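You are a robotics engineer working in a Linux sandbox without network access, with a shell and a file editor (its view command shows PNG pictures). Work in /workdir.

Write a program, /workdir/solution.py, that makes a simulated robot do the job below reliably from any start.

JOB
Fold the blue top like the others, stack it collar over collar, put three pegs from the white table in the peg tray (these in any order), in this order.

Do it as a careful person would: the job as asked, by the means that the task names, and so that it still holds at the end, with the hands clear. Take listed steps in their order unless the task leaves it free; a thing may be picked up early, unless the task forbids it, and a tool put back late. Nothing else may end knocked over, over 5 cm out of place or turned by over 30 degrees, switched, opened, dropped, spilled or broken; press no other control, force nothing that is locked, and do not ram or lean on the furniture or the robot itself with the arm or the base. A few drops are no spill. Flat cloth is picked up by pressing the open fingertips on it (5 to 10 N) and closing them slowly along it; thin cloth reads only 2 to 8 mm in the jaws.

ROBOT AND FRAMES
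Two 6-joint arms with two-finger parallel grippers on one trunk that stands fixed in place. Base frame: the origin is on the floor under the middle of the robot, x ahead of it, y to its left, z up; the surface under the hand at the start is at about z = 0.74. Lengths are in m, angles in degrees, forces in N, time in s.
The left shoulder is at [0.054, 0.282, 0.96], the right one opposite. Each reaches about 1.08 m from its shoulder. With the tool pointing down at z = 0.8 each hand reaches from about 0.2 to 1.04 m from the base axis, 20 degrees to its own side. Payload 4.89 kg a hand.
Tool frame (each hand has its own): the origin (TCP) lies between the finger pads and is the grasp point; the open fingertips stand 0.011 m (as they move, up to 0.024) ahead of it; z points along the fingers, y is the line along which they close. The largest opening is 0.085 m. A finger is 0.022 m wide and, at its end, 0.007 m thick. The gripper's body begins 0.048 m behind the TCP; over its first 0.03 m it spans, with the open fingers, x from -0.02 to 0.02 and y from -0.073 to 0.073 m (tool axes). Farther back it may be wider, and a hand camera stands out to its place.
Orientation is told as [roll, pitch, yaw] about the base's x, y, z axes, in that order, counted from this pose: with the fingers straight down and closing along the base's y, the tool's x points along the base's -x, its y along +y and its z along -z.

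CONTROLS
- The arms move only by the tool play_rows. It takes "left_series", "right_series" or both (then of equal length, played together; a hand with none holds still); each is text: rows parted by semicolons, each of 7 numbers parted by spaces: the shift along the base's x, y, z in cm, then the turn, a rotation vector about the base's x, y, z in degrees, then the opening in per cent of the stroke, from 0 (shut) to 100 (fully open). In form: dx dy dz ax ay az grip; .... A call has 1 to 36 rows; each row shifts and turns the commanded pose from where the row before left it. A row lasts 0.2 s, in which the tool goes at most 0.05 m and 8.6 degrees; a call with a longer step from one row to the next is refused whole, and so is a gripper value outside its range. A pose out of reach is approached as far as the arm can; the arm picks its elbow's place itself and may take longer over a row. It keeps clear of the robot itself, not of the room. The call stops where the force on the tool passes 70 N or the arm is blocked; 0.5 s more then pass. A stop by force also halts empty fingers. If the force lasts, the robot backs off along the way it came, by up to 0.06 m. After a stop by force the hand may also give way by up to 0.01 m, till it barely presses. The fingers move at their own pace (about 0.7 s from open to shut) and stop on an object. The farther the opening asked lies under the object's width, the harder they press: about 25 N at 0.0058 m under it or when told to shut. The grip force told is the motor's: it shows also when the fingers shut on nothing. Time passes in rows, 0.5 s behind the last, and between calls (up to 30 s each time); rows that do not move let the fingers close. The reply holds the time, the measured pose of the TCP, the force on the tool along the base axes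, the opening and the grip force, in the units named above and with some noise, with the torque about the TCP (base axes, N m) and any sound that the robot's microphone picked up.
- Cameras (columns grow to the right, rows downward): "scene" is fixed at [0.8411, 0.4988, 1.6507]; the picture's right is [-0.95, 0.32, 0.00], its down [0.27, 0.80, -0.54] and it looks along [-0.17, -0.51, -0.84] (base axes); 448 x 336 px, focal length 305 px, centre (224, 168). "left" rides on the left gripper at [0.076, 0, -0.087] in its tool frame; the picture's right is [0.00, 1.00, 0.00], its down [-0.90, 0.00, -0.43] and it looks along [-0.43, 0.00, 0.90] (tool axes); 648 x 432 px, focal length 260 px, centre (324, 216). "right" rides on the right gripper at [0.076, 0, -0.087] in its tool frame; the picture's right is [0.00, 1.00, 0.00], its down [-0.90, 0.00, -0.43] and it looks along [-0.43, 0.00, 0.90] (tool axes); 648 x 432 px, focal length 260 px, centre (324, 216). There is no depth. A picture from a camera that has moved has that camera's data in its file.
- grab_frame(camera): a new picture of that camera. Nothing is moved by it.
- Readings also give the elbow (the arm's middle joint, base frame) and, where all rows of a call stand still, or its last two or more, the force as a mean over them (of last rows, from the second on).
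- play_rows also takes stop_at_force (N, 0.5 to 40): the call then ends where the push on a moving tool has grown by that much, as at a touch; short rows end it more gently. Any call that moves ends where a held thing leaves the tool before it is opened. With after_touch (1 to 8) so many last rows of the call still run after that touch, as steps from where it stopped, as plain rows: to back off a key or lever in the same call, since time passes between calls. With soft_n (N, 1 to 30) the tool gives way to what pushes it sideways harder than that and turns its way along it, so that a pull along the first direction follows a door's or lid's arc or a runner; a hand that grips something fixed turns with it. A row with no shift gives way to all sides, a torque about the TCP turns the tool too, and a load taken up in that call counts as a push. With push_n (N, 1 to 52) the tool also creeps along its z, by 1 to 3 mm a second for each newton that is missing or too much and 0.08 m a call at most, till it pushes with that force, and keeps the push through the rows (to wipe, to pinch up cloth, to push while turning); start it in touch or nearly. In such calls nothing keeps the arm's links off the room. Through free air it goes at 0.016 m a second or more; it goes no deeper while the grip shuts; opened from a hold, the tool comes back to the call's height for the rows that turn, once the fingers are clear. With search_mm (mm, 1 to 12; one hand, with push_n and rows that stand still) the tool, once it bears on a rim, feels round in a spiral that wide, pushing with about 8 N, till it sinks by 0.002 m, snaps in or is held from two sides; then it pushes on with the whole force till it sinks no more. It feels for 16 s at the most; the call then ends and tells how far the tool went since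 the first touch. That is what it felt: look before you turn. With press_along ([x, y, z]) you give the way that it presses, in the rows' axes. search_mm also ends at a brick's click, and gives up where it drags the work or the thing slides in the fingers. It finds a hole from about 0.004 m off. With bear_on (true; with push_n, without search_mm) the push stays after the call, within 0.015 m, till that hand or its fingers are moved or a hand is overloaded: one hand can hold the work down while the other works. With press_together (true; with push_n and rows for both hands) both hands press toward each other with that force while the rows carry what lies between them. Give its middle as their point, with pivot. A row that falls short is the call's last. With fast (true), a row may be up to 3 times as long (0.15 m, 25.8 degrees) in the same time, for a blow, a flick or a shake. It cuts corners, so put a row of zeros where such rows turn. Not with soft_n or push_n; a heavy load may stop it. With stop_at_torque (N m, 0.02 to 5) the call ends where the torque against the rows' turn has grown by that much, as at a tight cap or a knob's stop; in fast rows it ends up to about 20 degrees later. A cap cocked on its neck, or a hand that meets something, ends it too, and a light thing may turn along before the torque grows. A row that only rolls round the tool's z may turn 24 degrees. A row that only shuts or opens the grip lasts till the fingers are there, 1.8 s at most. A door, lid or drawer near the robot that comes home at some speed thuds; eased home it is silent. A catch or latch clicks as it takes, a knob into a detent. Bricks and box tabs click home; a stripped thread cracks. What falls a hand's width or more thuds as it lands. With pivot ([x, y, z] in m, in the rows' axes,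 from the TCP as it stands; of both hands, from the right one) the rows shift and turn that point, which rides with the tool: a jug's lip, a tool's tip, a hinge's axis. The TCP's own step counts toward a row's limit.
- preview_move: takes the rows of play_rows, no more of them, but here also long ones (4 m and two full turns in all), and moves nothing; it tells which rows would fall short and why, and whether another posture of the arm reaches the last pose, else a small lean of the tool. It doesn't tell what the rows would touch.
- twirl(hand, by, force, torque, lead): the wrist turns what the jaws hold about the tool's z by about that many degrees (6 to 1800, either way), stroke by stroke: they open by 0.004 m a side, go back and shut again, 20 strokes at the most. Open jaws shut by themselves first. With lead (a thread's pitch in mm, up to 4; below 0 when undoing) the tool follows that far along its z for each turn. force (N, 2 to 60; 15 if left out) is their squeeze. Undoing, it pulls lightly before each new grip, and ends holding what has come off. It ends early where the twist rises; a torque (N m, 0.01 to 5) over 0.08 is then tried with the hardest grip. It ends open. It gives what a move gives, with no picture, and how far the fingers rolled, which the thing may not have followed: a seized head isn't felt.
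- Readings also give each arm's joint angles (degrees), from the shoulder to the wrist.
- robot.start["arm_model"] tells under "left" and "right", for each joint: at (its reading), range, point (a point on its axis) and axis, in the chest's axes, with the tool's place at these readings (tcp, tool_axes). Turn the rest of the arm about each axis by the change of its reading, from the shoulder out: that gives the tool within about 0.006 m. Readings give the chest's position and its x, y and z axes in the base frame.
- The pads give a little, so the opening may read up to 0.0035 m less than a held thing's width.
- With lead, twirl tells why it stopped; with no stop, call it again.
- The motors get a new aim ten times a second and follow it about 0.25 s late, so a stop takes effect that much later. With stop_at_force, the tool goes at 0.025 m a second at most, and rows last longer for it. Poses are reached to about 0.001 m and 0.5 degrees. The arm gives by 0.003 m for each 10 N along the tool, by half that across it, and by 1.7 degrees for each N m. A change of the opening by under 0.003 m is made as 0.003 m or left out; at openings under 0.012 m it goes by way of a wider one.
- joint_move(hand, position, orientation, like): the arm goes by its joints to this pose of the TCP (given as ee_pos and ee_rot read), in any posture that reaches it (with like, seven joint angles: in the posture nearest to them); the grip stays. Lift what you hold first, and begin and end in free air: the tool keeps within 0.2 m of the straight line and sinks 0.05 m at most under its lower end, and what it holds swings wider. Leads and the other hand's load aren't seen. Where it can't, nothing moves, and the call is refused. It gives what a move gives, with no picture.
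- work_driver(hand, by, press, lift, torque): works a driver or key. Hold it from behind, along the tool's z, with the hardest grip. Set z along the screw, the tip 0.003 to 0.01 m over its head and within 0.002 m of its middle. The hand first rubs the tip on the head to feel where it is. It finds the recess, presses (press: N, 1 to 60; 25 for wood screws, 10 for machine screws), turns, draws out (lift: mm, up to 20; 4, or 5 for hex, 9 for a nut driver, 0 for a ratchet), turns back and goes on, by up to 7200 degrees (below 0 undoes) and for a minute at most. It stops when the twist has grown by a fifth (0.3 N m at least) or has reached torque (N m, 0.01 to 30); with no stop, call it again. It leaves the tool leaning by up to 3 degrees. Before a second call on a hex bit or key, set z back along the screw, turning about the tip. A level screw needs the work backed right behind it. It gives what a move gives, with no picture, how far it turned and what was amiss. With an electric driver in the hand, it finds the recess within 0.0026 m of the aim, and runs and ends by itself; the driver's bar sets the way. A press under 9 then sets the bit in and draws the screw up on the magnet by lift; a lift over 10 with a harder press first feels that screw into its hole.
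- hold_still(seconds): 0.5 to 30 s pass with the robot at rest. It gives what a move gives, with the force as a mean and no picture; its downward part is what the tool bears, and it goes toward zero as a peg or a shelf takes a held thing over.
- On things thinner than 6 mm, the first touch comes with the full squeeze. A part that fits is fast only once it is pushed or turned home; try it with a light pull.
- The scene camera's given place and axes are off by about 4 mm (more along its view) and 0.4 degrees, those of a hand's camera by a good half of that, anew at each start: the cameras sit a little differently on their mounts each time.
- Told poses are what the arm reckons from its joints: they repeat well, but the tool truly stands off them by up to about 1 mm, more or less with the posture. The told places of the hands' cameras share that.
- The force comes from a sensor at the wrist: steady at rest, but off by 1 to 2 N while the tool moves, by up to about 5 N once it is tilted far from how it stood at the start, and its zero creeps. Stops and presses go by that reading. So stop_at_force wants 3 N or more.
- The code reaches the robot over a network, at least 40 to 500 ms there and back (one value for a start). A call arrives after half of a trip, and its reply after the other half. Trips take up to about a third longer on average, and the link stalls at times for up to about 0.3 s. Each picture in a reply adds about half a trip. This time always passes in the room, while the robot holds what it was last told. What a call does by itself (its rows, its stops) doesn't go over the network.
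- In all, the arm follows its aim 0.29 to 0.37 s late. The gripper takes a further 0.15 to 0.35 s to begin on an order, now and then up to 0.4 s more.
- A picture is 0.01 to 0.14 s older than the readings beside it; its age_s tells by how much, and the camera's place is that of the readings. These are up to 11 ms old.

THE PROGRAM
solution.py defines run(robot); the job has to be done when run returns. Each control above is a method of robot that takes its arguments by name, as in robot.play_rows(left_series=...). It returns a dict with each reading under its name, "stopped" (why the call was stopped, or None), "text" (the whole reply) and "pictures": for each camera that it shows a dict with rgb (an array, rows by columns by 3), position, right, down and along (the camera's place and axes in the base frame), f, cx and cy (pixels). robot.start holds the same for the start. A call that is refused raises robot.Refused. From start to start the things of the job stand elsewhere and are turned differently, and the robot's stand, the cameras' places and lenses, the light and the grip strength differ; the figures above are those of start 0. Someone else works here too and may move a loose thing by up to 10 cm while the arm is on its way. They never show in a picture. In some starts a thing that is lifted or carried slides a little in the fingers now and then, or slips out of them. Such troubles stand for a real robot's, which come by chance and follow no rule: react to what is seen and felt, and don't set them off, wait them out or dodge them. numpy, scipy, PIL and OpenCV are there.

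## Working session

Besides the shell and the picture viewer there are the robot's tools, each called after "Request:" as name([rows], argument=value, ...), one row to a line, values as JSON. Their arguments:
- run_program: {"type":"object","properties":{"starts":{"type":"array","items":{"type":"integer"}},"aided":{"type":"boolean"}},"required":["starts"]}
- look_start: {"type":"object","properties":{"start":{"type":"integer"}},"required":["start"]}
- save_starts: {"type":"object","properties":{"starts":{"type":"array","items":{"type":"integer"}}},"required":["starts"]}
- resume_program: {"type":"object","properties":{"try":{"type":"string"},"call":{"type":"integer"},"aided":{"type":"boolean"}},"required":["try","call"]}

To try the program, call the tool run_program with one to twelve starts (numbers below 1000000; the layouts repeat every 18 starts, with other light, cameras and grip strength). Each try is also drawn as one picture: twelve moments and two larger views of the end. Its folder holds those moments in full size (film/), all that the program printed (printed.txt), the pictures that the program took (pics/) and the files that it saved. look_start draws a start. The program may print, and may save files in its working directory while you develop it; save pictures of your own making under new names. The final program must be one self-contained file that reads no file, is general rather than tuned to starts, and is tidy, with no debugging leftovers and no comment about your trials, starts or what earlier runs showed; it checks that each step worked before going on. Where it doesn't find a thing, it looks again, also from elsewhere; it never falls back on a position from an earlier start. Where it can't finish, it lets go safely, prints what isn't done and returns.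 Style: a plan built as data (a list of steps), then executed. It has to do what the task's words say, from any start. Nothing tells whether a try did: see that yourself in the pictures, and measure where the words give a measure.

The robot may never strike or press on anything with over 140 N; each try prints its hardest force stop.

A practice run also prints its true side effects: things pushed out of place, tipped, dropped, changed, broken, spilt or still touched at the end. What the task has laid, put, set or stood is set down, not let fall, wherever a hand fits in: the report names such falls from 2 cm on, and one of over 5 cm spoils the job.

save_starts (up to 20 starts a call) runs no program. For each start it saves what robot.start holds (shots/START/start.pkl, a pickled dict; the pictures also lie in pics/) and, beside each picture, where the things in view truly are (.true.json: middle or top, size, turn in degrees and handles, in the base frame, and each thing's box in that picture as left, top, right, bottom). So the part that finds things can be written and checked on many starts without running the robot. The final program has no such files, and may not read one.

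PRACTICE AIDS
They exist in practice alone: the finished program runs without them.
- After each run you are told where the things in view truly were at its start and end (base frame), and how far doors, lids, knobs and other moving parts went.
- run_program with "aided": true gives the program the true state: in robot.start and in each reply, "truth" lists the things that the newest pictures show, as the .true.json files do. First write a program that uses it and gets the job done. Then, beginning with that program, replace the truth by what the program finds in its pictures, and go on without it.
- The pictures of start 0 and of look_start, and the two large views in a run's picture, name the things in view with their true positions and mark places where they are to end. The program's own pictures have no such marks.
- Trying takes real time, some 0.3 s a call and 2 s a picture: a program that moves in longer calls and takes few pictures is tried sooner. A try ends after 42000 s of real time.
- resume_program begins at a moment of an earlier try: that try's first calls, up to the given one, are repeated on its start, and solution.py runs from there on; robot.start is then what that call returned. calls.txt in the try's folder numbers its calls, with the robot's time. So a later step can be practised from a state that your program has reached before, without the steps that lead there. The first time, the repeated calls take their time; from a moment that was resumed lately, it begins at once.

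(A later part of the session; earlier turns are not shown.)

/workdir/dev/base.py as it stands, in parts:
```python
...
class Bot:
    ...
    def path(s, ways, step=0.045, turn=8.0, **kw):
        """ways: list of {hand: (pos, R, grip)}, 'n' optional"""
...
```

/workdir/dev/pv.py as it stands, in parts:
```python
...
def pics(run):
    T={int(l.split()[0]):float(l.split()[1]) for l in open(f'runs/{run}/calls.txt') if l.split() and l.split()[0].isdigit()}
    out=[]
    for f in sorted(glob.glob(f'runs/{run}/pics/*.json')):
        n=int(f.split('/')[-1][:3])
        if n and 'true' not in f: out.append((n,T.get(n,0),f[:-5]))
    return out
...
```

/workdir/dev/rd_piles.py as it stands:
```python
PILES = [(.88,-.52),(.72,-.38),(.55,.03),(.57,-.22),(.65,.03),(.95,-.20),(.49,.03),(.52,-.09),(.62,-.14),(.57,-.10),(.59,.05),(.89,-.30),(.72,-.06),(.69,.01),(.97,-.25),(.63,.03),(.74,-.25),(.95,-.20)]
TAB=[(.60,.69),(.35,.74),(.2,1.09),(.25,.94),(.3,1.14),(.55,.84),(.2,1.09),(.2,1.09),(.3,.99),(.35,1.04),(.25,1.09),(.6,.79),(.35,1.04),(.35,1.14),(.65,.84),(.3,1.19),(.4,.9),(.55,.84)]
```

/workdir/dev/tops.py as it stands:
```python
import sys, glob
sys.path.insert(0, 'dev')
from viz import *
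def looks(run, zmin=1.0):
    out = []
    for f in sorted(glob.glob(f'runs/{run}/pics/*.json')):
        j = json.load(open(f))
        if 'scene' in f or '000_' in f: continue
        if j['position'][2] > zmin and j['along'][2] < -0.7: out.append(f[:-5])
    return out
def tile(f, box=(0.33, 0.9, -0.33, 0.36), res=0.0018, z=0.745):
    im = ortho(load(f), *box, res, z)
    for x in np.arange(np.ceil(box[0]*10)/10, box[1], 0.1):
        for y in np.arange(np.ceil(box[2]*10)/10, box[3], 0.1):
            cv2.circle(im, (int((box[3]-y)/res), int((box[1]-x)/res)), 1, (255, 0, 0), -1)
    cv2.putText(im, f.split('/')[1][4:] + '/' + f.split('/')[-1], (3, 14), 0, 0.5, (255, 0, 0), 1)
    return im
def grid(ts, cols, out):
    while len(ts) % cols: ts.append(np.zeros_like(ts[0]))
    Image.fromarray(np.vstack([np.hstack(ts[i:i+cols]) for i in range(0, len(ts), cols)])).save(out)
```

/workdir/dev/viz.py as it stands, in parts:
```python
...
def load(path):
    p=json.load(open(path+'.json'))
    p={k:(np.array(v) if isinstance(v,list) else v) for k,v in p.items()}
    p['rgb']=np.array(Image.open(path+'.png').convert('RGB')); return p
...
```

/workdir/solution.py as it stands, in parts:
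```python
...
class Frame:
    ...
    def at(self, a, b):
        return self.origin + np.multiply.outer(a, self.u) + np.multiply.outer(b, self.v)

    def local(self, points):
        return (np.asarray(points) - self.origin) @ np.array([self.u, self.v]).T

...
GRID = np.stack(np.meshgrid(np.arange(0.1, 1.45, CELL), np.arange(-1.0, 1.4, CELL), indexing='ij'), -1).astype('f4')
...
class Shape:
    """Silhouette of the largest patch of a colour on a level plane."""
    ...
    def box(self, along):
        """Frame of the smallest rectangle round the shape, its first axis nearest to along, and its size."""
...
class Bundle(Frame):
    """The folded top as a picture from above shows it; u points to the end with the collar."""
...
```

```bash
cd /workdir; sed -n '/def lay_by_hem/,/def see_pile/p' src/d_job.py; cat runs/023_start394/printed.txt; cat runs/023_start396/printed.txt
```

```text
    def lay_by_hem(self):
        """Lets the top hang from the corners of its hem and lays it out flat, face down, on the folding place."""
        arms, place = self.arms, self.place
        yaws = {h: place.turn - 45 * SIDE[h] for h in HANDS}
        spots = {h: Spot(corner, self.top.inward(corner), yaws[h]) for h, corner in zip(HANDS, hem_corners(self.top))}
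        if np.linalg.norm(spots['left'].edge - spots['right'].edge) < 0.2:
            raise Failed('the hem is bunched')
        self.pinch(spots)
        self.carry({h: [To(arms.xy(h) - 0.04 * X, 0.86)] for h in HANDS})
        apart = self.stretch(0.296)
        stages = [abreast(place, a, z, apart, yaws, (0, 0))
                  for a, z in ((0.2, 1.04), (0.01, 1.25), (-0.005, 1.22), (0.04, 1.16), (0.409, 0.83), (0.458, 0.757))]
        for stage in stages[1:4]:
            stage['right'].lean = -15 * place.u     # keeps that wrist off the left upper arm
        self.carry(together(*stages))
        combs = {h: release(h, arms.xy(h), 0.757, unit(place.u + SIDE[h] * place.v)) for h in HANDS}
        self.top = self.cloth(self.overlook(place, 0.22, first=combs))
        on_table = WHOLE if place.origin[0] > self.edge - 0.015 else BELOW_SHOULDERS
        self.frame, share = self.top.fit(on_table, place.turn + np.arange(-18, 19, 6))
        if self.top.shows_print():
            raise Failed('the top lies face up')
        narrowest = min(self.side_at('left', a) + self.side_at('right', a) for a in (0.28, 0.36, 0.44))
        return 'the top does not lie flat' if share < 0.6 or narrowest < 0.3 else None

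    # -- folding

    def outline(self):
        """The top's outline along and across its frame."""
        self.top = self.top or self.cloth(self.overlook(self.frame, 0.24))
        return self.frame.local(self.top.rim).T

    def overhang(self):
        """How far the top's collar end hangs over the table's near edge."""
        return max(0.0, self.edge - self.frame.origin[0])

    def side_at(self, hand, at):
        """How far the top's side stands out from its middle."""
        a, b = self.outline()
        return np.max(SIDE[hand] * b[np.abs(a - at) < 0.01], initial=0.0)

    def fold_in(self, hand, held, line):
        """Waypoints that carry the held edge over the fold line of its side, and waypoints that let it go."""
        frame, side, thickness = self.frame, SIDE[hand], self.arms.width(hand)
        a, b = frame.local(held)
        if abs(b) > line + 0.03:
            line += np.clip(5 * (thickness - 0.0037), 0, 0.016)     # a thick wad takes more of the body along
        flap = max(abs(b) - line, 0.02)
        start, way = self.arms.xy(hand), -side * frame.v
        z = TABLE + 0.022 + 0.03 * flap
        end = pulled_in(hand, frame.at(a, side * (line - flap + 0.008)), z, -frame.u)
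        arc = [To(start + (end - start) * along, z + flap * height, lean=(0, 0), step=0.035)
               for along, height in ((0.15, 0.35), (0.5, 0.62), (0.85, 0.35), (1, 0))]
        return arc, release(hand, end, z, way, 0.016 if abs(b) > line else 0.026)

    def wide_places(self, at, reach):
        """For each side that is not yet folded in within reach of at: the point of the outline to take it by."""
        a, b = self.outline()
        near, places = np.abs(a - at) < reach, {}
        for h in HANDS:
            out = near & (b * SIDE[h] > 0.128)
            if out.sum() > 8:
                places[h] = self.top.rim[out][np.argmax((b * SIDE[h] - 1.2 * np.abs(a - at))[out])]
        return places

    def fold_sides(self, spots, line):
        """Pinches the sides of the top at once and folds them in, one after the other."""
        frame = self.frame
        for h in set(HANDS) - set(spots):
            self.go({h: [self.aside(h, frame.at(0.24, 0)[1])]})
        held, comb = self.pinch(spots, 0.038), {}
        if 'right' in held:
            arc, comb['right'] = self.fold_in('right', held['right'], line)
            self.carry({'right': arc, **({'left': [To(lean=-frame.v * 12), To(lean=-frame.v * 26)]} if 'left' in held else {})})
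        if 'left' in held:
            if comb:
                self.go({'right': comb.pop('right') + [To(frame.at(frame.local(held['right'])[0], -0.42), 0.95, lean=(0, 0))]})
            arc, comb['left'] = self.fold_in('left', held['left'], line)
            self.carry({'left': arc})
        self.top = self.cloth(self.overlook(frame, 0.24, first=comb))

    def side_spot(self, hand, a):
        while a > 0.36 and not reaches(hand, self.frame.at(a, SIDE[hand] * 0.06), TABLE + 0.022):
            a -= 0.005
        edge, inward = self.frame.at(a, SIDE[hand] * self.side_at(hand, a)), -SIDE[hand] * self.frame.v
        cramped = np.clip(0.036 - self.pile.outside(edge, PILE_SIZE), 0, 0.012)     # keeps the outer finger off the pile
        return Spot(edge + inward * cramped, inward, self.frame.turn)

    def fold_hems(self):
        spots = {h: self.side_spot(h, self.frame.local(point)[0]) for h, point in self.wide_places(HEM[0] - 0.04, 0.04).items()}
        if spots:
            self.fold_sides(spots, HEM_LINE)
        return 'a corner of the hem still sticks out' if self.wide_places(HEM[0] - 0.02, 0.03) else None

    def fold_sleeves(self):
        frame = self.frame
        cuffs = self.wide_places(0.16 - self.overhang() / 2, 0.16)     # shoulders that hang over the edge follow less readily
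        spots = {h: Spot(cuff, unit(self.top.inward(cuff) - SIDE[h] * frame.v), frame.turn) for h, cuff in cuffs.items()}
        if spots:
            self.fold_sides(spots, SLEEVE_LINE)
        return 'a sleeve still sticks out' if self.wide_places(0.16, 0.16) else None

    def tuck_sides(self):
        """Rolls the sides farther in where they bulge between the sleeves and the hem."""
        places = np.arange(0.2, 0.31, 0.02)
        for _ in range(2):
            sides = np.array([[self.side_at(h, a) for a in places] for h in HANDS])
            if sides.sum(0).max() < WIDEST:
                return
            hand = HANDS[sides.mean(1).argmax()]
            self.fold_sides({hand: self.side_spot(hand, 0.26)}, SLEEVE_LINE)

    def draw_onto_table(self):
        """Where the shoulders hang over the table's edge, slides the top outward under the open fingertips."""
        frame, overhang = self.frame, self.overhang()
        if overhang < 0.025:
            return None
        hand = min(HANDS, key=lambda h: distance(h, frame.at(0.4, 0)))
        end = pulled_in(hand, frame.at(0.39 + overhang, 0), TABLE, -frame.u)
        start, hem = end - frame.u * (overhang + 0.012), self.outline()[0].max()
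        lean = lean_to_reach(hand, [*end, TABLE], way=frame.u)
        z = touching(TABLE + 0.0007, 0.07, lean)
        self.make_way(hand, start)
        self.go({hand: [To(z=z + 0.06, yaw=frame.turn, lean=lean, jaws=0.07), *(To(z=z + above, rigid=True) for above in (0.012, 0.004, 0)),
                        To(end, step=0.012, rigid=True), To(z=z + 0.06, rows=3, rigid=True)]})
        self.top = self.cloth(self.overlook(frame, 0.27))
        self.frame = Frame(frame.at(self.outline()[0].max() - hem, 0), frame.turn)
        return 'the shoulders hang over the edge' if self.overhang() > 0.04 else None

    def take_end(self, frame, rim, end, grips, opening):
        """Pinches the far (1) or near (-1) end of an outline, each hand at its place across. Returns the held points in the frame."""
        spots = {}
        for h, b in grips.items():
            a = end * np.max(end * rim[np.abs(rim[:, 1] - b) < 0.012, 0], initial=-0.15)
            spots[h] = Spot(frame.at(a, b), -end * frame.u, frame.turn - 90 * SIDE[h], -SIDE[h] * frame.v * 12)
        overhangs = min(spot.edge[0] for spot in spots.values()) < self.edge + 0.02
        held = self.pinch(spots, opening, TABLE + 0.0015 * overhangs)
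        return {h: frame.local(point) + [0, 0.004 * SIDE[h]] for h, point in held.items()}

    def with_end(self, hand, frame, a, b, z, turn=0):
        """Waypoint for a hand that holds an end of the top."""
        return To(pulled_in(hand, frame.at(a, b), z, -frame.u), z, self.arms.yaw(hand) + turn, -SIDE[hand] * frame.v * 12, step=0.04)

    def fold_in_half(self):
        """Rolls the shoulders over onto the hem, low down so that the sleeves stay in; a top that lies far out is drawn nearer first."""
        arms, frame, z = self.arms, self.frame, TABLE + 0.038
        a, b = self.outline()
        end = (np.abs(b) < 0.07) & (a > 0.42)
        if not end.any() or a.min() > 0.085:
            raise Failed('the top no longer lies stretched out')
        hem = np.median(a[end])
        middle = np.mean([SIDE[h] * self.side_at(h, hem - a) for h in HANDS for a in (0.04, 0.1, 0.16)])
        grips = {h: SIDE[h] * np.clip(self.side_at(h, 0.08) - 0.018, 0.052, 0.08) for h in HANDS}
        held = self.take_end(frame, np.c_[a, b], -1, grips, 0.048)
        back = 0
        while max(distance(h, frame.at(hem - back, SIDE[h] * 0.08)) for h in HANDS) > 0.98 and frame.at(-back, 0)[0] > 0.36:
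            back += 0.005
        stretched = max(0.0, distance('right', frame.at(hem - back, -0.08)) - 0.98)
        ways, across = {}, middle - 0.003 - 0.12 * stretched    # the collar drifts left, the more so the more that hand leans
        for h, (a, b) in held.items():
            start, end = a - back - 0.006 * (back > 0), hem - back - a + 0.006
            ways[h] = [self.with_end(h, frame, *place) for place in ((start, b, TABLE + 0.024), (start + 0.045, b, TABLE + 0.07),
                                                                     (end - 0.035, b + across, TABLE + 0.07), (end, b + across, z))]
        self.carry(ways)
        self.bundle = Frame(frame.at(hem - back - 0.115, middle), frame.turn)
        self.go({h: release(h, arms.xy(h), z, frame.u, 0.024) for h in HANDS})

    def inspect(self, place, ground, slack=0.0):
        """Looks at the folded top from above. Returns what is wrong with it, or None."""
        def see(pictures):
            top = self.cloth(pictures, ground + 0.017)
            return top.whole() and Bundle(pictures[0], top, ground + 0.022, place.u)

        self.bundle = self.look_for(min(HANDS, key=lambda h: distance(h, place.origin)), place.origin, ground + 0.3, see)
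        self.top = self.bundle.shape
        return self.bundle.fault(slack)

    def check_fold(self):
        return self.inspect(self.bundle, TABLE, slack=0.01)

    # -- stacking

    def see_pile(self):
Beginning the top anew: the collar does not show in the middle.
Beginning the top anew: the collar does not show in the middle.
Not done: square it up with the pile (the collar does not show in the middle)
Beginning the top anew: the left hand does not hold its sleeve.
Beginning the top anew: the left hand does not hold its sleeve.
Beginning the top anew: the second sleeve does not show.
Beginning the top anew: the second sleeve does not show.
Beginning the top anew: the left hand does not hold its sleeve.
Beginning the top anew: the second sleeve does not show.
Beginning the top anew: the left hand does not hold its sleeve.
```

```bash
cd /workdir; sed -n '/^class Bundle/,/^def [a-z_]*(/p' src/b_vision.py | head -70; python3 dev/pv.py 023_start394 0 2000 9 0.0036 0.3,1.1,-0.4,0.5; python3 -c "
from PIL import Image; print(Image.open('/tmp/a.png').size)"
```

```text
class Bundle(Frame):
    """The folded top as a picture from above shows it; u points to the end with the collar."""

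    def __init__(self, picture, shape, z, along):
        frame, self.size = shape.box(along)
        super().__init__(frame.origin, frame.turn)
        self.picture, self.shape, self.rim = picture, shape, frame.local(shape.rim)
        rgb, _ = top_view(picture, z)
        places = self.at(*np.mgrid[0.04:self.size[0] / 2 + 0.015:0.003, -0.08:0.081:0.003].reshape(2, -1))
        collar, self.collar_shows = find_collar(rgb, places, -self.u)
        self.collar = self.local(collar)
        printed = cv2.dilate((blue(*cv2.split(rgb)) < 0.5).astype('u1'), np.ones((9, 9))) > 0
        grey = cv2.GaussianBlur(np.log(rgb[..., 2] + 0.05), (0, 0), 1.5)
        slopes = np.hypot(*np.gradient(grey))[(shape.depth > 0.012) & ~printed]
        self.roughness = slopes.sum() / max(len(slopes), 1)

    def fault(self, slack):
        """What keeps it from being neatly folded, or None; slack (m) is allowed for what handling may yet even out."""
        if np.any(np.abs(self.size - FOLDED_SIZE) > [0.018, 0.021]):
            return 'the folded top measures %.3f by %.3f m' % tuple(self.size)
        if self.shape.area < 0.88 * self.size.prod():
            return 'the folded top is not square'
        if np.max(np.abs(self.rim) - self.size / 2) > 0.0145:
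            return 'something sticks out of the folded top'
        off_middle, off_end = abs(self.collar[1]), self.size[0] / 2 - self.collar[0]
        if self.collar_shows < 0.64 - 14 * slack or off_middle > 0.024 + slack or off_end > 0.04 + slack:
            return 'the collar does not show in the middle'
        return 'the folded top is rumpled' if self.roughness > 0.042 + 0.7 * slack else None


def polish(cost, guesses):
(2250, 1338)
```

View /tmp/a.png

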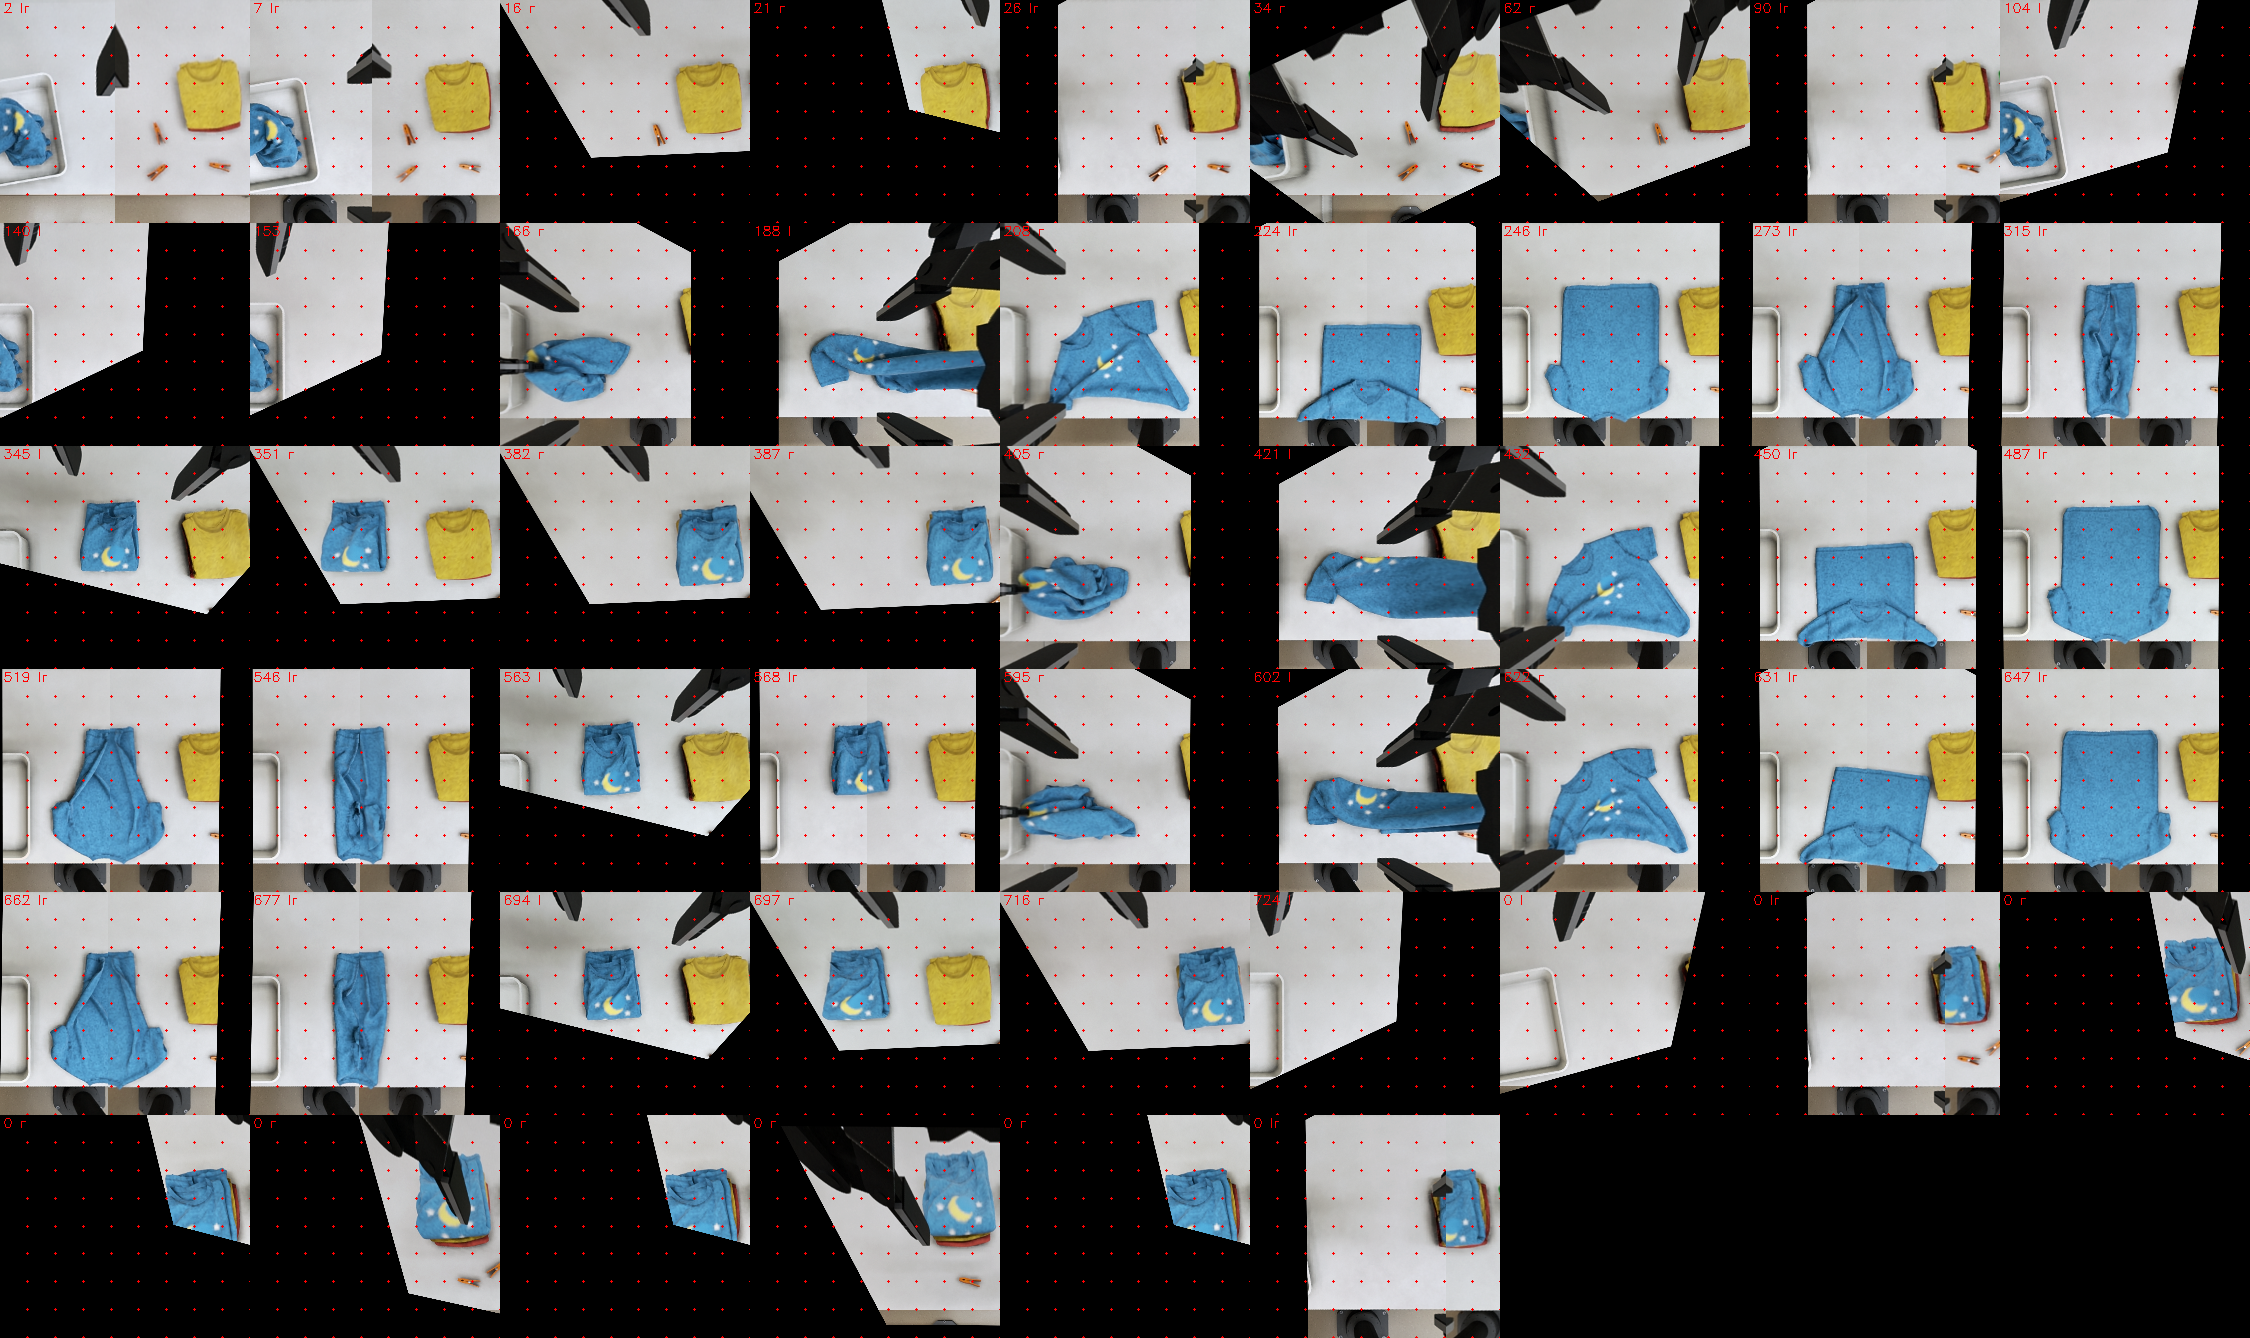

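```bash
cd /workdir; cat dev/fin.py; cat dev/pl.py; python3 dev/pl.py 2>&1 | tail -20; (python3 dev/fin.py 022 all > /tmp/f22.txt & python3 dev/fin.py 023 all > /tmp/f23.txt; wait); cat /tmp/f22.txt /tmp/f23.txt
```

```text
"""fin.py run [starts]: each look at the stack in plain runs, measured -> /tmp/a.png"""
import sys,glob,json; sys.path.insert(0,'/workdir/dev'); sys.path.insert(0,'/workdir')
from pv import *
import solution as S
run=sys.argv[1]; ts=[]; last='last' in sys.argv
starts=sys.argv[2].split(',') if len(sys.argv)>2 and sys.argv[2]!='all' else sorted(d.split('start')[1] for d in glob.glob(f'runs/{run}_start*'))
for s in starts:
    pile=None; found=[]
    P=pics(f'{run}_start{s}')
    for k,(n,t,f) in enumerate(P):
        p=load(f); p={k_:(np.array(v) if k_ in('position','right','down','along') else v) for k_,v in p.items()}
        if k<4 or not 1.17<p['position'][2]<1.21 or p['along'][2]>-0.85: continue
        if (k and P[k-1][0]==n-1) or (k+1<len(P) and P[k+1][0]==n+1): continue
        q=S.find_pile([p],True) if 'right' in f else None
        if q and S.Shape([p],S.yellow,0.775).area>0.04: pile=q; continue
        if pile is None: continue
        sh=S.Shape([p],S.blue,S.PILE_TOP+0.017)
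        if sh.area<0.03 or sh.area>0.07 or not sh.whole() or np.linalg.norm(sh.points.mean(0)-pile.origin)>0.08: continue
        b=S.Bundle(p,sh,S.PILE_TOP+0.022,pile.u); J=S.Job.__new__(S.Job); J.pile,J.top,J.bundle=pile,sh,b
        try: e=np.array([x[2] for x in J.stack_edges()])
        except Exception: e=np.full((4,2),np.nan)
        c=pile.origin; im=top(f,(c[0]-.17,c[0]+.17,c[1]-.17,c[1]+.17),0.34/300.01,0.798)[:300,:300].copy()
        txt=[f'{s} L{int(s)%18} #{n}','%.3f x %.3f r%.3f'%(*b.size,b.roughness),'c%.2f %.3f e %.3f/%.3f'%(b.collar_shows,b.collar[1],e.max(),e.min())]
        for i,x in enumerate(txt): cv2.putText(im,x,(3,12+(0,270,284)[i]),0,0.45,(200,0,0),1)
        found.append((im,txt,e,b))
    for im,txt,e,b in found[-1:] if last else found:
        ts.append(im); print(*txt,'stick %.3f fill %.2f turn %.0f'%(np.max(np.abs(b.rim)-b.size/2),b.shape.area/b.size.prod(),b.turn-pile.turn),b.fault(0) or '')
grid([cv2.resize(t,(300,300)) for t in ts],6 if not last else 4,'/tmp/a.png')
import sys,re,glob,ast,importlib.util; sys.path.insert(0,'/workdir')
import numpy as np, solution as N
sp=importlib.util.spec_from_file_location('old','/workdir/runs/022_start383/solution.py'); O=importlib.util.module_from_spec(sp); sys.modules['old']=O; sp.loader.exec_module(O)
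seen={}
for f in sorted(glob.glob('runs/0[12]*/log.txt'))[::-1]:
    for l in open(f):
        if l.startswith('LAYOUT'):
            k=int(l.split()[1]); g=lambda key:ast.literal_eval(re.search(key+r' (\(\[.*?\], [-\d.]+\)|\[.*?\])',l).group(1))
            seen.setdefault(k,[]).append((g('edge'),g('pile'),g('tray')))
for k in sorted(seen):
  for (e,end),p,t in seen[k][:3 if k in(5,14) else 1]:
    out=[]
    for S in(O,N):
        J=S.Job.__new__(S.Job); J.edge,J.end=e,end; J.pile,J.tray=S.Frame(*p),S.Frame(*t); J.tray_spot=None; J.table=S.Frame(np.array([e,end])+S.TABLE_SIZE*[.5,-.5],0); J.share_out_table()
        pl=J.place; a=0.438
        while a>0.36 and not S.reaches('right',pl.at(a,-0.06),0.762): a-=0.005
        out.append('%s %3d gap %.3f a %.3f'%(pl.origin.round(3),pl.turn,J.pile.outside(pl.at(a,-0.17),S.PILE_SIZE),a))
    print(k,e,' -> '.join(out) if out[0]!=out[1] else 'same '+out[0])
2 0.2 same [0.38  0.469] -15 gap 0.108 a 0.438
3 0.25 same [0.31  0.182]   0 gap 0.130 a 0.438
4 0.3 same [0.37  0.426] -10 gap 0.052 a 0.438
5 0.546 [0.55  0.115]   0 gap 0.042 a 0.438 -> [0.55  0.125]   0 gap 0.052 a 0.438
5 0.552 [0.56  0.111]   0 gap 0.042 a 0.438 -> [0.56  0.121]   0 gap 0.052 a 0.438
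5 0.55 [0.56  0.116]   0 gap 0.041 a 0.438 -> [0.56  0.126]   0 gap 0.051 a 0.438
6 0.204 same [0.38 0.47] -15 gap 0.156 a 0.438
7 0.198 same [0.36  0.359] -10 gap 0.165 a 0.438
8 0.302 same [0.32  0.251]  -5 gap 0.075 a 0.438
9 0.35 same [0.39  0.349] -20 gap 0.065 a 0.438
10 0.248 same [0.38  0.493] -20 gap 0.072 a 0.438
11 0.596 same [0.6   0.098]  -5 gap 0.084 a 0.438
12 0.352 [0.38  0.361] -15 gap 0.042 a 0.438 -> [0.38  0.371] -15 gap 0.052 a 0.438
13 0.35 [0.38  0.424] -15 gap 0.050 a 0.438 -> [0.37  0.404] -10 gap 0.067 a 0.438
14 0.646 [0.59  0.075]   0 gap 0.044 a 0.438 -> [0.59  0.085]   0 gap 0.054 a 0.438
14 0.644 [0.59  0.079]   0 gap 0.042 a 0.438 -> [0.59  0.089]   0 gap 0.052 a 0.438
14 0.644 [0.59  0.079]   0 gap 0.045 a 0.438 -> [0.59  0.089]   0 gap 0.055 a 0.438
15 0.298 [0.38  0.455] -15 gap 0.041 a 0.438 -> [0.38  0.465] -15 gap 0.051 a 0.438
16 0.396 same [0.4   0.105]   0 gap 0.070 a 0.438
17 0.548 [0.57  0.193] -10 gap 0.041 a 0.438 -> [0.55  0.143]   0 gap 0.067 a 0.438
381 L3 #137 0.229 x 0.209 r0.031 c0.97 -0.014 e 0.012/-0.018 stick 0.009 fill 0.95 turn -3 
382 L4 #194 0.226 x 0.208 r0.033 c0.72 -0.002 e 0.023/-0.015 stick 0.006 fill 0.95 turn 3 
383 L5 #121 0.217 x 0.216 r0.027 c0.93 -0.008 e 0.017/-0.015 stick 0.006 fill 0.95 turn -5 
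384 L6 #122 0.229 x 0.198 r0.019 c0.92 0.007 e 0.017/-0.013 stick 0.004 fill 0.96 turn 1 
385 L7 #155 0.214 x 0.192 r0.017 c0.95 -0.005 e 0.045/-0.029 stick 0.005 fill 0.96 turn -1 
385 L7 #162 0.226 x 0.189 r0.026 c0.58 -0.008 e 0.020/-0.022 stick 0.006 fill 0.96 turn 1 the collar does not show in the middle
385 L7 #221 0.227 x 0.212 r0.017 c0.94 0.004 e 0.005/-0.010 stick 0.009 fill 0.95 turn 3 
386 L8 #139 0.226 x 0.205 r0.022 c0.91 -0.005 e 0.007/-0.009 stick 0.010 fill 0.96 turn -1 
387 L9 #144 0.227 x 0.203 r0.021 c0.93 -0.008 e 0.013/-0.008 stick 0.006 fill 0.98 turn 1 
388 L10 #112 0.218 x 0.209 r0.027 c0.91 -0.005 e 0.019/-0.010 stick 0.007 fill 0.96 turn -2 
389 L11 #144 0.234 x 0.206 r0.034 c0.76 -0.008 e 0.016/-0.012 stick 0.006 fill 0.95 turn -2 
390 L12 #131 0.220 x 0.208 r0.021 c0.93 0.007 e 0.014/-0.015 stick 0.007 fill 0.96 turn -2 
391 L13 #133 0.227 x 0.213 r0.019 c0.95 0.007 e 0.006/-0.009 stick 0.007 fill 0.97 turn 2 
392 L14 #127 0.220 x 0.210 r0.030 c0.96 0.010 e 0.016/-0.008 stick 0.006 fill 0.96 turn -6 
393 L15 #113 0.218 x 0.207 r0.018 c0.88 0.004 e 0.017/-0.008 stick 0.009 fill 0.98 turn -4 
394 L16 #124 0.240 x 0.205 r0.021 c0.96 -0.014 e 0.014/-0.018 stick 0.006 fill 0.97 turn 0 the collar does not show in the middle
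394 L16 #236 0.242 x 0.200 r0.025 c0.86 -0.002 e 0.015/-0.013 stick 0.005 fill 0.97 turn 2 the collar does not show in the middle
395 L17 #138 0.214 x 0.217 r0.028 c0.94 -0.014 e 0.018/-0.010 stick 0.005 fill 0.96 turn -7 
396 L0 #284 0.224 x 0.212 r0.026 c0.85 -0.005 e 0.009/-0.008 stick 0.005 fill 0.96 turn -2 
397 L1 #126 0.218 x 0.193 r0.016 c0.76 -0.017 e 0.022/-0.023 stick 0.011 fill 0.95 turn -1 
397 L1 #186 0.227 x 0.198 r0.019 c0.83 -0.008 e 0.012/-0.018 stick 0.007 fill 0.95 turn -7 
398 L2 #119 0.224 x 0.208 r0.023 c0.91 -0.017 e 0.020/-0.013 stick 0.005 fill 0.96 turn -5 
401 L5 #157 0.220 x 0.215 r0.020 c0.85 0.004 e 0.014/-0.015 stick 0.007 fill 0.94 turn -8 
407 L11 #134 0.227 x 0.202 r0.024 c0.95 0.001 e 0.020/-0.010 stick 0.006 fill 0.93 turn -0 
408 L12 #176 0.236 x 0.206 r0.026 c0.97 -0.005 e 0.011/-0.017 stick 0.008 fill 0.95 turn 1 
409 L13 #133 0.231 x 0.217 r0.024 c0.94 0.004 e 0.005/-0.022 stick 0.007 fill 0.96 turn -1 
410 L14 #211 0.218 x 0.200 r0.020 c0.90 0.004 e 0.019/-0.010 stick 0.008 fill 0.95 turn -6 
```

```bash
cd /workdir; cat > dev/hf.py <<'E'
import sys; sys.path.insert(0,'/workdir/dev'); sys.path.insert(0,'/workdir')
from pv import *
import solution as S
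from rd_piles import TAB
A=lambda f:dict({k:(np.array(v) if k in('position','right','down','along') else v) for k,v in load(f).items()},jaws_open=True)
R=[r.split('/')[-1] for r in sorted(glob.glob('runs/02[123]*'))][int(sys.argv[1])::2]
for r in R:
    P=pics(r); L=int(r.split('start')[1])%18; edge=TAB[L][0]
    for k in range(8,len(P)):
        if P[k-1][0]!=P[k-2][0]+1 or P[k][0]==P[k-1][0]+1 or (k+1<len(P) and P[k+1][0]==P[k][0]+1): continue
        pos=json.load(open(P[k][2]+'.json'))['position']
        if not 1.13<pos[2]<1.17: continue
        strip=S.Shape([A(P[k-2][2]),A(P[k-1][2])],S.blue,S.TABLE+0.005,S.GRID[...,0]>edge-0.12)
        if not 0.06<strip.area<0.11: continue
        fr,size=strip.box(S.X)
        if size[0]<0.38 or size[1]>0.26: continue
        p=A(P[k][2]); sh=S.Shape([p],S.blue,S.TABLE+0.017,S.GRID[...,0]>edge-0.12)
        if not 0.03<sh.area<0.07: continue
        b=S.Bundle(p,sh,S.TABLE+0.022,fr.u); a,bb=fr.local(strip.rim).T
        ends=[a[abs(bb-s*0.07)<0.012].min() if (abs(bb-s*0.07)<0.012).any() else np.nan for s in(1,-1)]
        gaps=[fr.at(e,s*0.07)[0]-edge for e,s in zip(ends,(1,-1))]
        print('%.3f'%min(gaps),r,'L%d'%L,'#%d'%P[k][0],'gap %.3f %.3f'%tuple(gaps),'len %.3f'%size[0],'from hem %.3f %.3f'%tuple(size[0]/2-np.array(ends)),'-> size %.3f off_end %.3f c%.2f'%(b.size[0],b.size[0]/2-b.collar[0],b.collar_shows),'hem moved %.3f'%(fr.local(b.at(b.size[0]/2,0))[0]-size[0]/2),flush=True)
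E
(python3 dev/hf.py 0 > /tmp/h0.txt & python3 dev/hf.py 1 > /tmp/h1.txt; wait); cat /tmp/h0.txt /tmp/h1.txt | sort -g | cut -d' ' -f2-; grep -n "^WHOLE\|^HEM\|^BELOW" -A4 src/*.py | head -30
```

```text
022_start389 L11 #135 gap 0.013 -0.007 len 0.472 from hem 0.478 0.481 -> size 0.241 off_end 0.042 c0.92 hem moved -0.102
023_start395 L17 #129 gap -0.004 0.002 len 0.476 from hem 0.485 0.479 -> size 0.227 off_end 0.013 c0.94 hem moved -0.107
022_start392 L14 #118 gap 0.004 -0.002 len 0.480 from hem 0.483 0.486 -> size 0.236 off_end 0.027 c0.90 hem moved -0.159
023_start394 L16 #113 gap -0.002 0.006 len 0.471 from hem 0.483 0.475 -> size 0.237 off_end 0.004 c0.68 hem moved 0.009
023_start410 L14 #202 gap 0.010 -0.002 len 0.484 from hem 0.485 0.497 -> size 0.228 off_end -0.001 c0.96 hem moved -0.195
023_start396 L0 #276 gap 0.000 0.006 len 0.473 from hem 0.483 0.477 -> size 0.238 off_end 0.031 c0.97 hem moved -0.093
023_start407 L11 #125 gap 0.004 0.012 len 0.473 from hem 0.478 0.468 -> size 0.233 off_end 0.026 c0.89 hem moved -0.114
023_start401 L5 #148 gap 0.006 0.012 len 0.473 from hem 0.484 0.475 -> size 0.241 off_end 0.041 c0.92 hem moved -0.096
023_start394 L16 #226 gap 0.008 0.008 len 0.473 from hem 0.475 0.475 -> size 0.238 off_end 0.046 c0.75 hem moved 0.001
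023_start394 L16 #175 gap 0.012 0.010 len 0.471 from hem 0.475 0.477 -> size 0.243 off_end 0.054 c0.84 hem moved 0.008
022_start386 L8 #128 gap 0.033 0.015 len 0.469 from hem 0.475 0.478 -> size 0.241 off_end 0.035 c0.93 hem moved 0.014
023_start408 L12 #114 gap 0.057 0.015 len 0.473 from hem 0.480 0.481 -> size 0.230 off_end 0.003 c0.54 hem moved 0.037
022_start383 L5 #111 gap 0.020 0.030 len 0.469 from hem 0.477 0.467 -> size 0.235 off_end 0.029 c0.95 hem moved -0.090
022_start390 L12 #121 gap 0.051 0.021 len 0.466 from hem 0.474 0.468 -> size 0.237 off_end 0.034 c0.91 hem moved 0.008
023_start409 L13 #122 gap 0.053 0.023 len 0.470 from hem 0.478 0.472 -> size 0.237 off_end 0.027 c0.90 hem moved -0.002
023_start408 L12 #166 gap 0.054 0.025 len 0.466 from hem 0.473 0.464 -> size 0.234 off_end 0.023 c0.72 hem moved 0.009
021_start297 L9 #133 gap 0.068 0.028 len 0.470 from hem 0.471 0.468 -> size 0.176 off_end 0.042 c0.50 hem moved -0.290
022_start387 L9 #134 gap 0.069 0.034 len 0.470 from hem 0.471 0.460 -> size 0.231 off_end 0.028 c0.91 hem moved 0.008
022_start391 L13 #122 gap 0.050 0.041 len 0.468 from hem 0.476 0.449 -> size 0.229 off_end 0.021 c0.93 hem moved -0.003
023_start397 L1 #115 gap 0.042 0.042 len 0.469 from hem 0.477 0.477 -> size 0.222 off_end 0.005 c0.91 hem moved 0.010
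023_start397 L1 #176 gap 0.046 0.060 len 0.467 from hem 0.475 0.463 -> size 0.232 off_end 0.028 c0.76 hem moved 0.011
022_start381 L3 #127 gap 0.068 0.074 len 0.465 from hem 0.475 0.469 -> size 0.239 off_end 0.043 c0.97 hem moved 0.011
023_start410 L14 #139 gap 0.078 0.068 len 0.472 from hem 0.469 0.483 -> size 0.253 off_end 0.060 c0.98 hem moved -0.258
023_start393 L15 #102 gap 0.101 0.069 len 0.468 from hem 0.470 0.467 -> size 0.232 off_end 0.025 c0.94 hem moved -0.000
022_start382 L4 #184 gap 0.099 0.071 len 0.466 from hem 0.471 0.465 -> size 0.229 off_end 0.008 c0.81 hem moved -0.002
022_start382 L4 #132 gap 0.115 0.085 len 0.468 from hem 0.473 0.468 -> size 0.247 off_end 0.047 c0.98 hem moved -0.004
022_start388 L10 #102 gap 0.158 0.118 len 0.463 from hem 0.470 0.461 -> size 0.235 off_end 0.032 c0.89 hem moved -0.003
022_start384 L6 #111 gap 0.221 0.164 len 0.470 from hem 0.466 0.480 -> size 0.237 off_end 0.030 c0.94 hem moved 0.005
022_start385 L7 #211 gap 0.178 0.169 len 0.468 from hem 0.470 0.462 -> size 0.226 off_end 0.019 c0.92 hem moved 0.018
022_start385 L7 #145 gap 0.181 0.179 len 0.467 from hem 0.466 0.450 -> size 0.224 off_end 0.015 c0.98 hem moved 0.009
023_start398 L2 #109 gap 0.223 0.217 len 0.425 from hem 0.429 0.399 -> size 0.225 off_end 0.013 c0.58 hem moved -0.014
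src/c_layout.py:16:WHOLE = np.vstack([half(1), half(-1)[1:]])
src/c_layout.py-17-FLANK = np.vstack([[(0.36, HEM[1])], HALF[2:]])
src/c_layout.py-18-YOKE = np.vstack([HALF[2:], half(-1, HALF[6:9])])
src/c_layout.py:19:BELOW_SHOULDERS = np.vstack([half(-1, HALF[:6]), half(1, HALF[1:6])])
src/c_layout.py-20-
src/c_layout.py-21-
src/c_layout.py-22-def hem_corners(top):
src/c_layout.py-23-    """The left and the right corner of the top's far end."""
--
src/d_job.py:207:HEM_LINE, SLEEVE_LINE = 0.089, 0.088    # the side folds, from the top's middle
src/d_job.py-208-WIDEST = 0.21                           # that the top may be once its sides are in
src/d_job.py-209-SURVEY_POSES = [((0.42, 0.42), (0.42, -0.25), 1.25, 0), ((0.58, 0.42), (0.58, -0.3), 1.15, 90),
src/d_job.py-210-                ((0.55, 0.35), (0.55, -0.15), 1.15, -60), ((0.6, 0.2), (0.6, -0.55), 1.15, 0)]
src/d_job.py-211-
```

```bash
cd /workdir; for r in 015_start34 017_start52 018_start268 020_start376 021_start304; do echo == $r; ls runs/$r | tr '\n' ' '; echo; grep -i -h "bundle\|collar\|FIT\|frame" runs/$r/log.txt 2>/dev/null | cut -c1-200 | head -8; cat runs/$r/printed.txt 2>/dev/null | grep -i "anew\|not done" | head -3; grep -n "hem - back - a\|nearest = \|nearest +" runs/$r/solution.py | cut -c1-170; done
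```

```text
== 015_start34
calls.txt film.png log.txt printed.txt solution.py 
707:        held, nearest = {}, self.edge + 0.012 if level == TABLE else 0
715:                middle[0] = max(middle[0], nearest + abs(line[0]) * opening / 2)
== 017_start52
calls.txt film film.png log.txt mypics.pkl pics printed.txt solution.py 
708:        held, nearest = {}, self.edge + 0.012 if level == TABLE else 0
717:                middle[0] = max(middle[0], nearest + abs(line[0]) * opening / 2)
== 018_start268
calls.txt film film.png log.txt mypics.pkl pics printed.txt solution.py 
   note bundle ([0.795, 0.108], -0.0) size [0.235, 0.2] fill 0.95 stick 0.004 collar 0.84 [0.085, -0.008] rough 0.029 pile ([0.742, -0.255], 6.3) None
   note bundle ([0.743, -0.255], 5.8) size [0.227, 0.201] fill 0.96 stick 0.005 collar 0.86 [0.097, 0.004] rough 0.023 pile ([0.743, -0.255], 6.4) None
760:        held, nearest = {}, self.edge + 0.012 if level == TABLE else 0
769:                middle[0] = max(middle[0], nearest + abs(line[0]) * opening / 2)
1257:            start, end = a - back - 0.006 * (back > 0), hem - back - a + K['flush']
== 020_start376
calls.txt film film.png pics printed.txt solution.py 
Beginning the top anew: the collar does not show in the middle.
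774:        held, nearest = {}, self.edge + 0.012 if level == TABLE else 0
782:                middle[0] = max(middle[0], nearest + abs(line[0]) * opening / 2)
1302:            start, end = a - back - 0.006 * (back > 0), hem - back - a + 0.006
== 021_start304
calls.txt film film.png log.txt mypics.pkl pics printed.txt solution.py 
Beginning the top anew: forced any.
Beginning the top anew: the left hand does not hold its sleeve.
Beginning the top anew: the blue top is not in view.
804:        held, nearest = {}, self.edge + 0.012 if level == TABLE else 0
812:                middle[0] = max(middle[0], nearest + abs(line[0]) * opening / 2)
1395:            start, end = a - back - 0.006 * (back > 0), hem - back - a + 0.006
```

```bash
cd /workdir; sed -i "s#glob.glob('runs/02\[123\]\*')#glob.glob('runs/020*')#" dev/hf.py; (python3 dev/hf.py 0 > /tmp/h0.txt & python3 dev/hf.py 1 > /tmp/h1.txt; wait); cat /tmp/h0.txt /tmp/h1.txt | sort -g | cut -d' ' -f2-; grep -h "flush" runs/018_start268/solution.py runs/018_start268/log.txt | cut -c1-260 | head; cat runs/017_start52/log.txt | cut -c1-160 | tail -12
```

```text
020_start374 L14 #131 gap -0.008 -0.002 len 0.480 from hem 0.493 0.487 -> size 0.230 off_end -0.003 c0.87 hem moved -0.192
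020_start376 L16 #109 gap 0.006 0.008 len 0.476 from hem 0.483 0.481 -> size 0.233 off_end 0.022 c0.80 hem moved 0.038
020_start378 L0 #135 gap 0.012 0.014 len 0.476 from hem 0.481 0.479 -> size 0.229 off_end 0.023 c0.95 hem moved -0.098
020_start373 L13 #254 gap 0.043 0.013 len 0.468 from hem 0.477 0.472 -> size 0.231 off_end 0.021 c0.81 hem moved 0.005
020_start376 L16 #170 gap 0.018 0.014 len 0.471 from hem 0.475 0.479 -> size 0.230 off_end 0.024 c0.92 hem moved 0.000
020_start377 L17 #119 gap 0.032 0.016 len 0.472 from hem 0.477 0.470 -> size 0.238 off_end 0.040 c0.96 hem moved -0.084
020_start371 L11 #147 gap 0.020 0.019 len 0.475 from hem 0.479 0.469 -> size 0.240 off_end 0.032 c0.92 hem moved -0.114
020_start373 L13 #113 gap 0.048 0.024 len 0.469 from hem 0.470 0.467 -> size 0.236 off_end 0.033 c0.84 hem moved 0.002
020_start373 L13 #176 gap 0.052 0.026 len 0.468 from hem 0.470 0.465 -> size 0.230 off_end 0.015 c0.99 hem moved -0.005
020_start372 L12 #107 gap 0.050 0.027 len 0.468 from hem 0.475 0.466 -> size 0.233 off_end 0.031 c0.64 hem moved 0.011
020_start369 L9 #117 gap 0.062 0.028 len 0.469 from hem 0.477 0.466 -> size 0.231 off_end 0.022 c0.87 hem moved 0.011
020_start379 L1 #107 gap 0.044 0.040 len 0.473 from hem 0.477 0.481 -> size 0.233 off_end 0.028 c0.90 hem moved -0.004
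020_start375 L15 #98 gap 0.109 0.117 len 0.465 from hem 0.465 0.420 -> size 0.229 off_end 0.014 c0.65 hem moved -0.002
020_start370 L10 #97 gap 0.159 0.112 len 0.470 from hem 0.471 0.471 -> size 0.233 off_end 0.016 c0.82 hem moved -0.001
020_start380 L2 #102 gap 0.204 0.180 len 0.468 from hem 0.464 0.466 -> size 0.240 off_end 0.038 c0.89 hem moved 0.001
K = dict(hem=0.094, sleeve=0.09, tuck=0.21, flush=0.006, two=1, foot=0.018, bow=1.4, low=0.85, drag_z=0.89)
            start, end = a - back - 0.006 * (back > 0), hem - back - a + K['flush']
def say(*a): print(*a, file=DEV['log'], flush=True)
   mv t=249.7 wall=7129 | r [0.744, -0.258, 1.08, 2.0, 0.0, 0.0] F[-0.3, -0.2, 0.5] w0.0851 | l [0.7, 0.3, 1.08, -45.0, 0.0, 0.0] F[0.6, 0.0, 0.1] w0.0851 
   pic 29 right carry_onto_pile
   mv t=254.4 wall=7141 | l [0.891, 0.233, 0.95, -85.0, 0.0, 0.0] F[-0.3, 0.1, -0.3] w0.0851 | r [0.858, -0.08, 0.95, 95.0, 0.0, 0.0] F[0.0, 0.2, 0.3] w0.0851 
   mv t=259.9 wall=7315 | l [0.87, 0.153, 0.756, -85.0, 1.0, -12.0] F[0.2, 0.4, -0.5] w0.0052 | r [0.881, 0.015, 0.758, 85.0, 2.0, 23.0] F[0.2, 0.3, -1.2] w0.00
   mv t=262.4 wall=7467 | l [0.746, 0.153, 0.964, -85.0, 1.0, -12.0] F[-0.1, -1.1, -2.0] w0.0043 | r [0.76, -0.01, 0.964, 85.0, -1.0, 12.0] F[-0.1, 2.0, -0.8] w
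   note carry 0.051 0.153 0.164 10
   mv t=266.9 wall=7664 | l [0.787, -0.171, 0.807, -84.0, 1.0, -12.0] F[0.2, -2.0, -0.3] w0.0049 | r [0.804, -0.334, 0.807, 86.0, -1.0, 12.0] F[0.0, 1.7, 0.0] w
   mv t=270.6 wall=7724 | l [0.826, -0.167, 0.877, -84.0, 8.0, -16.0] F[0.4, 0.8, -1.7] w0.0347 | r [0.843, -0.33, 0.877, 86.0, -1.0, 12.0] F[-0.1, 0.0, 0.1] w0
   mv t=274.7 wall=7732 | r [0.744, -0.258, 1.08, 2.0, 0.0, 0.0] F[0.0, -0.2, -0.2] w0.0851 | l [0.7, 0.3, 1.08, -45.0, 0.0, 0.0] F[0.2, -0.4, -1.1] w0.0851 
   pic 30 right carry_onto_pile
   see carry_onto_pile n 1 z 0.793 area 0.044 marks 0 whole True {'centre': [0.698, -0.236, 0.802], 'corners': [[0.814, -0.17, 0.792], [0.648, -0.138, 0.801], [
DONE carry_onto_pile  ([0.716, -0.249], -4.8) [0.235, 0.218]
```

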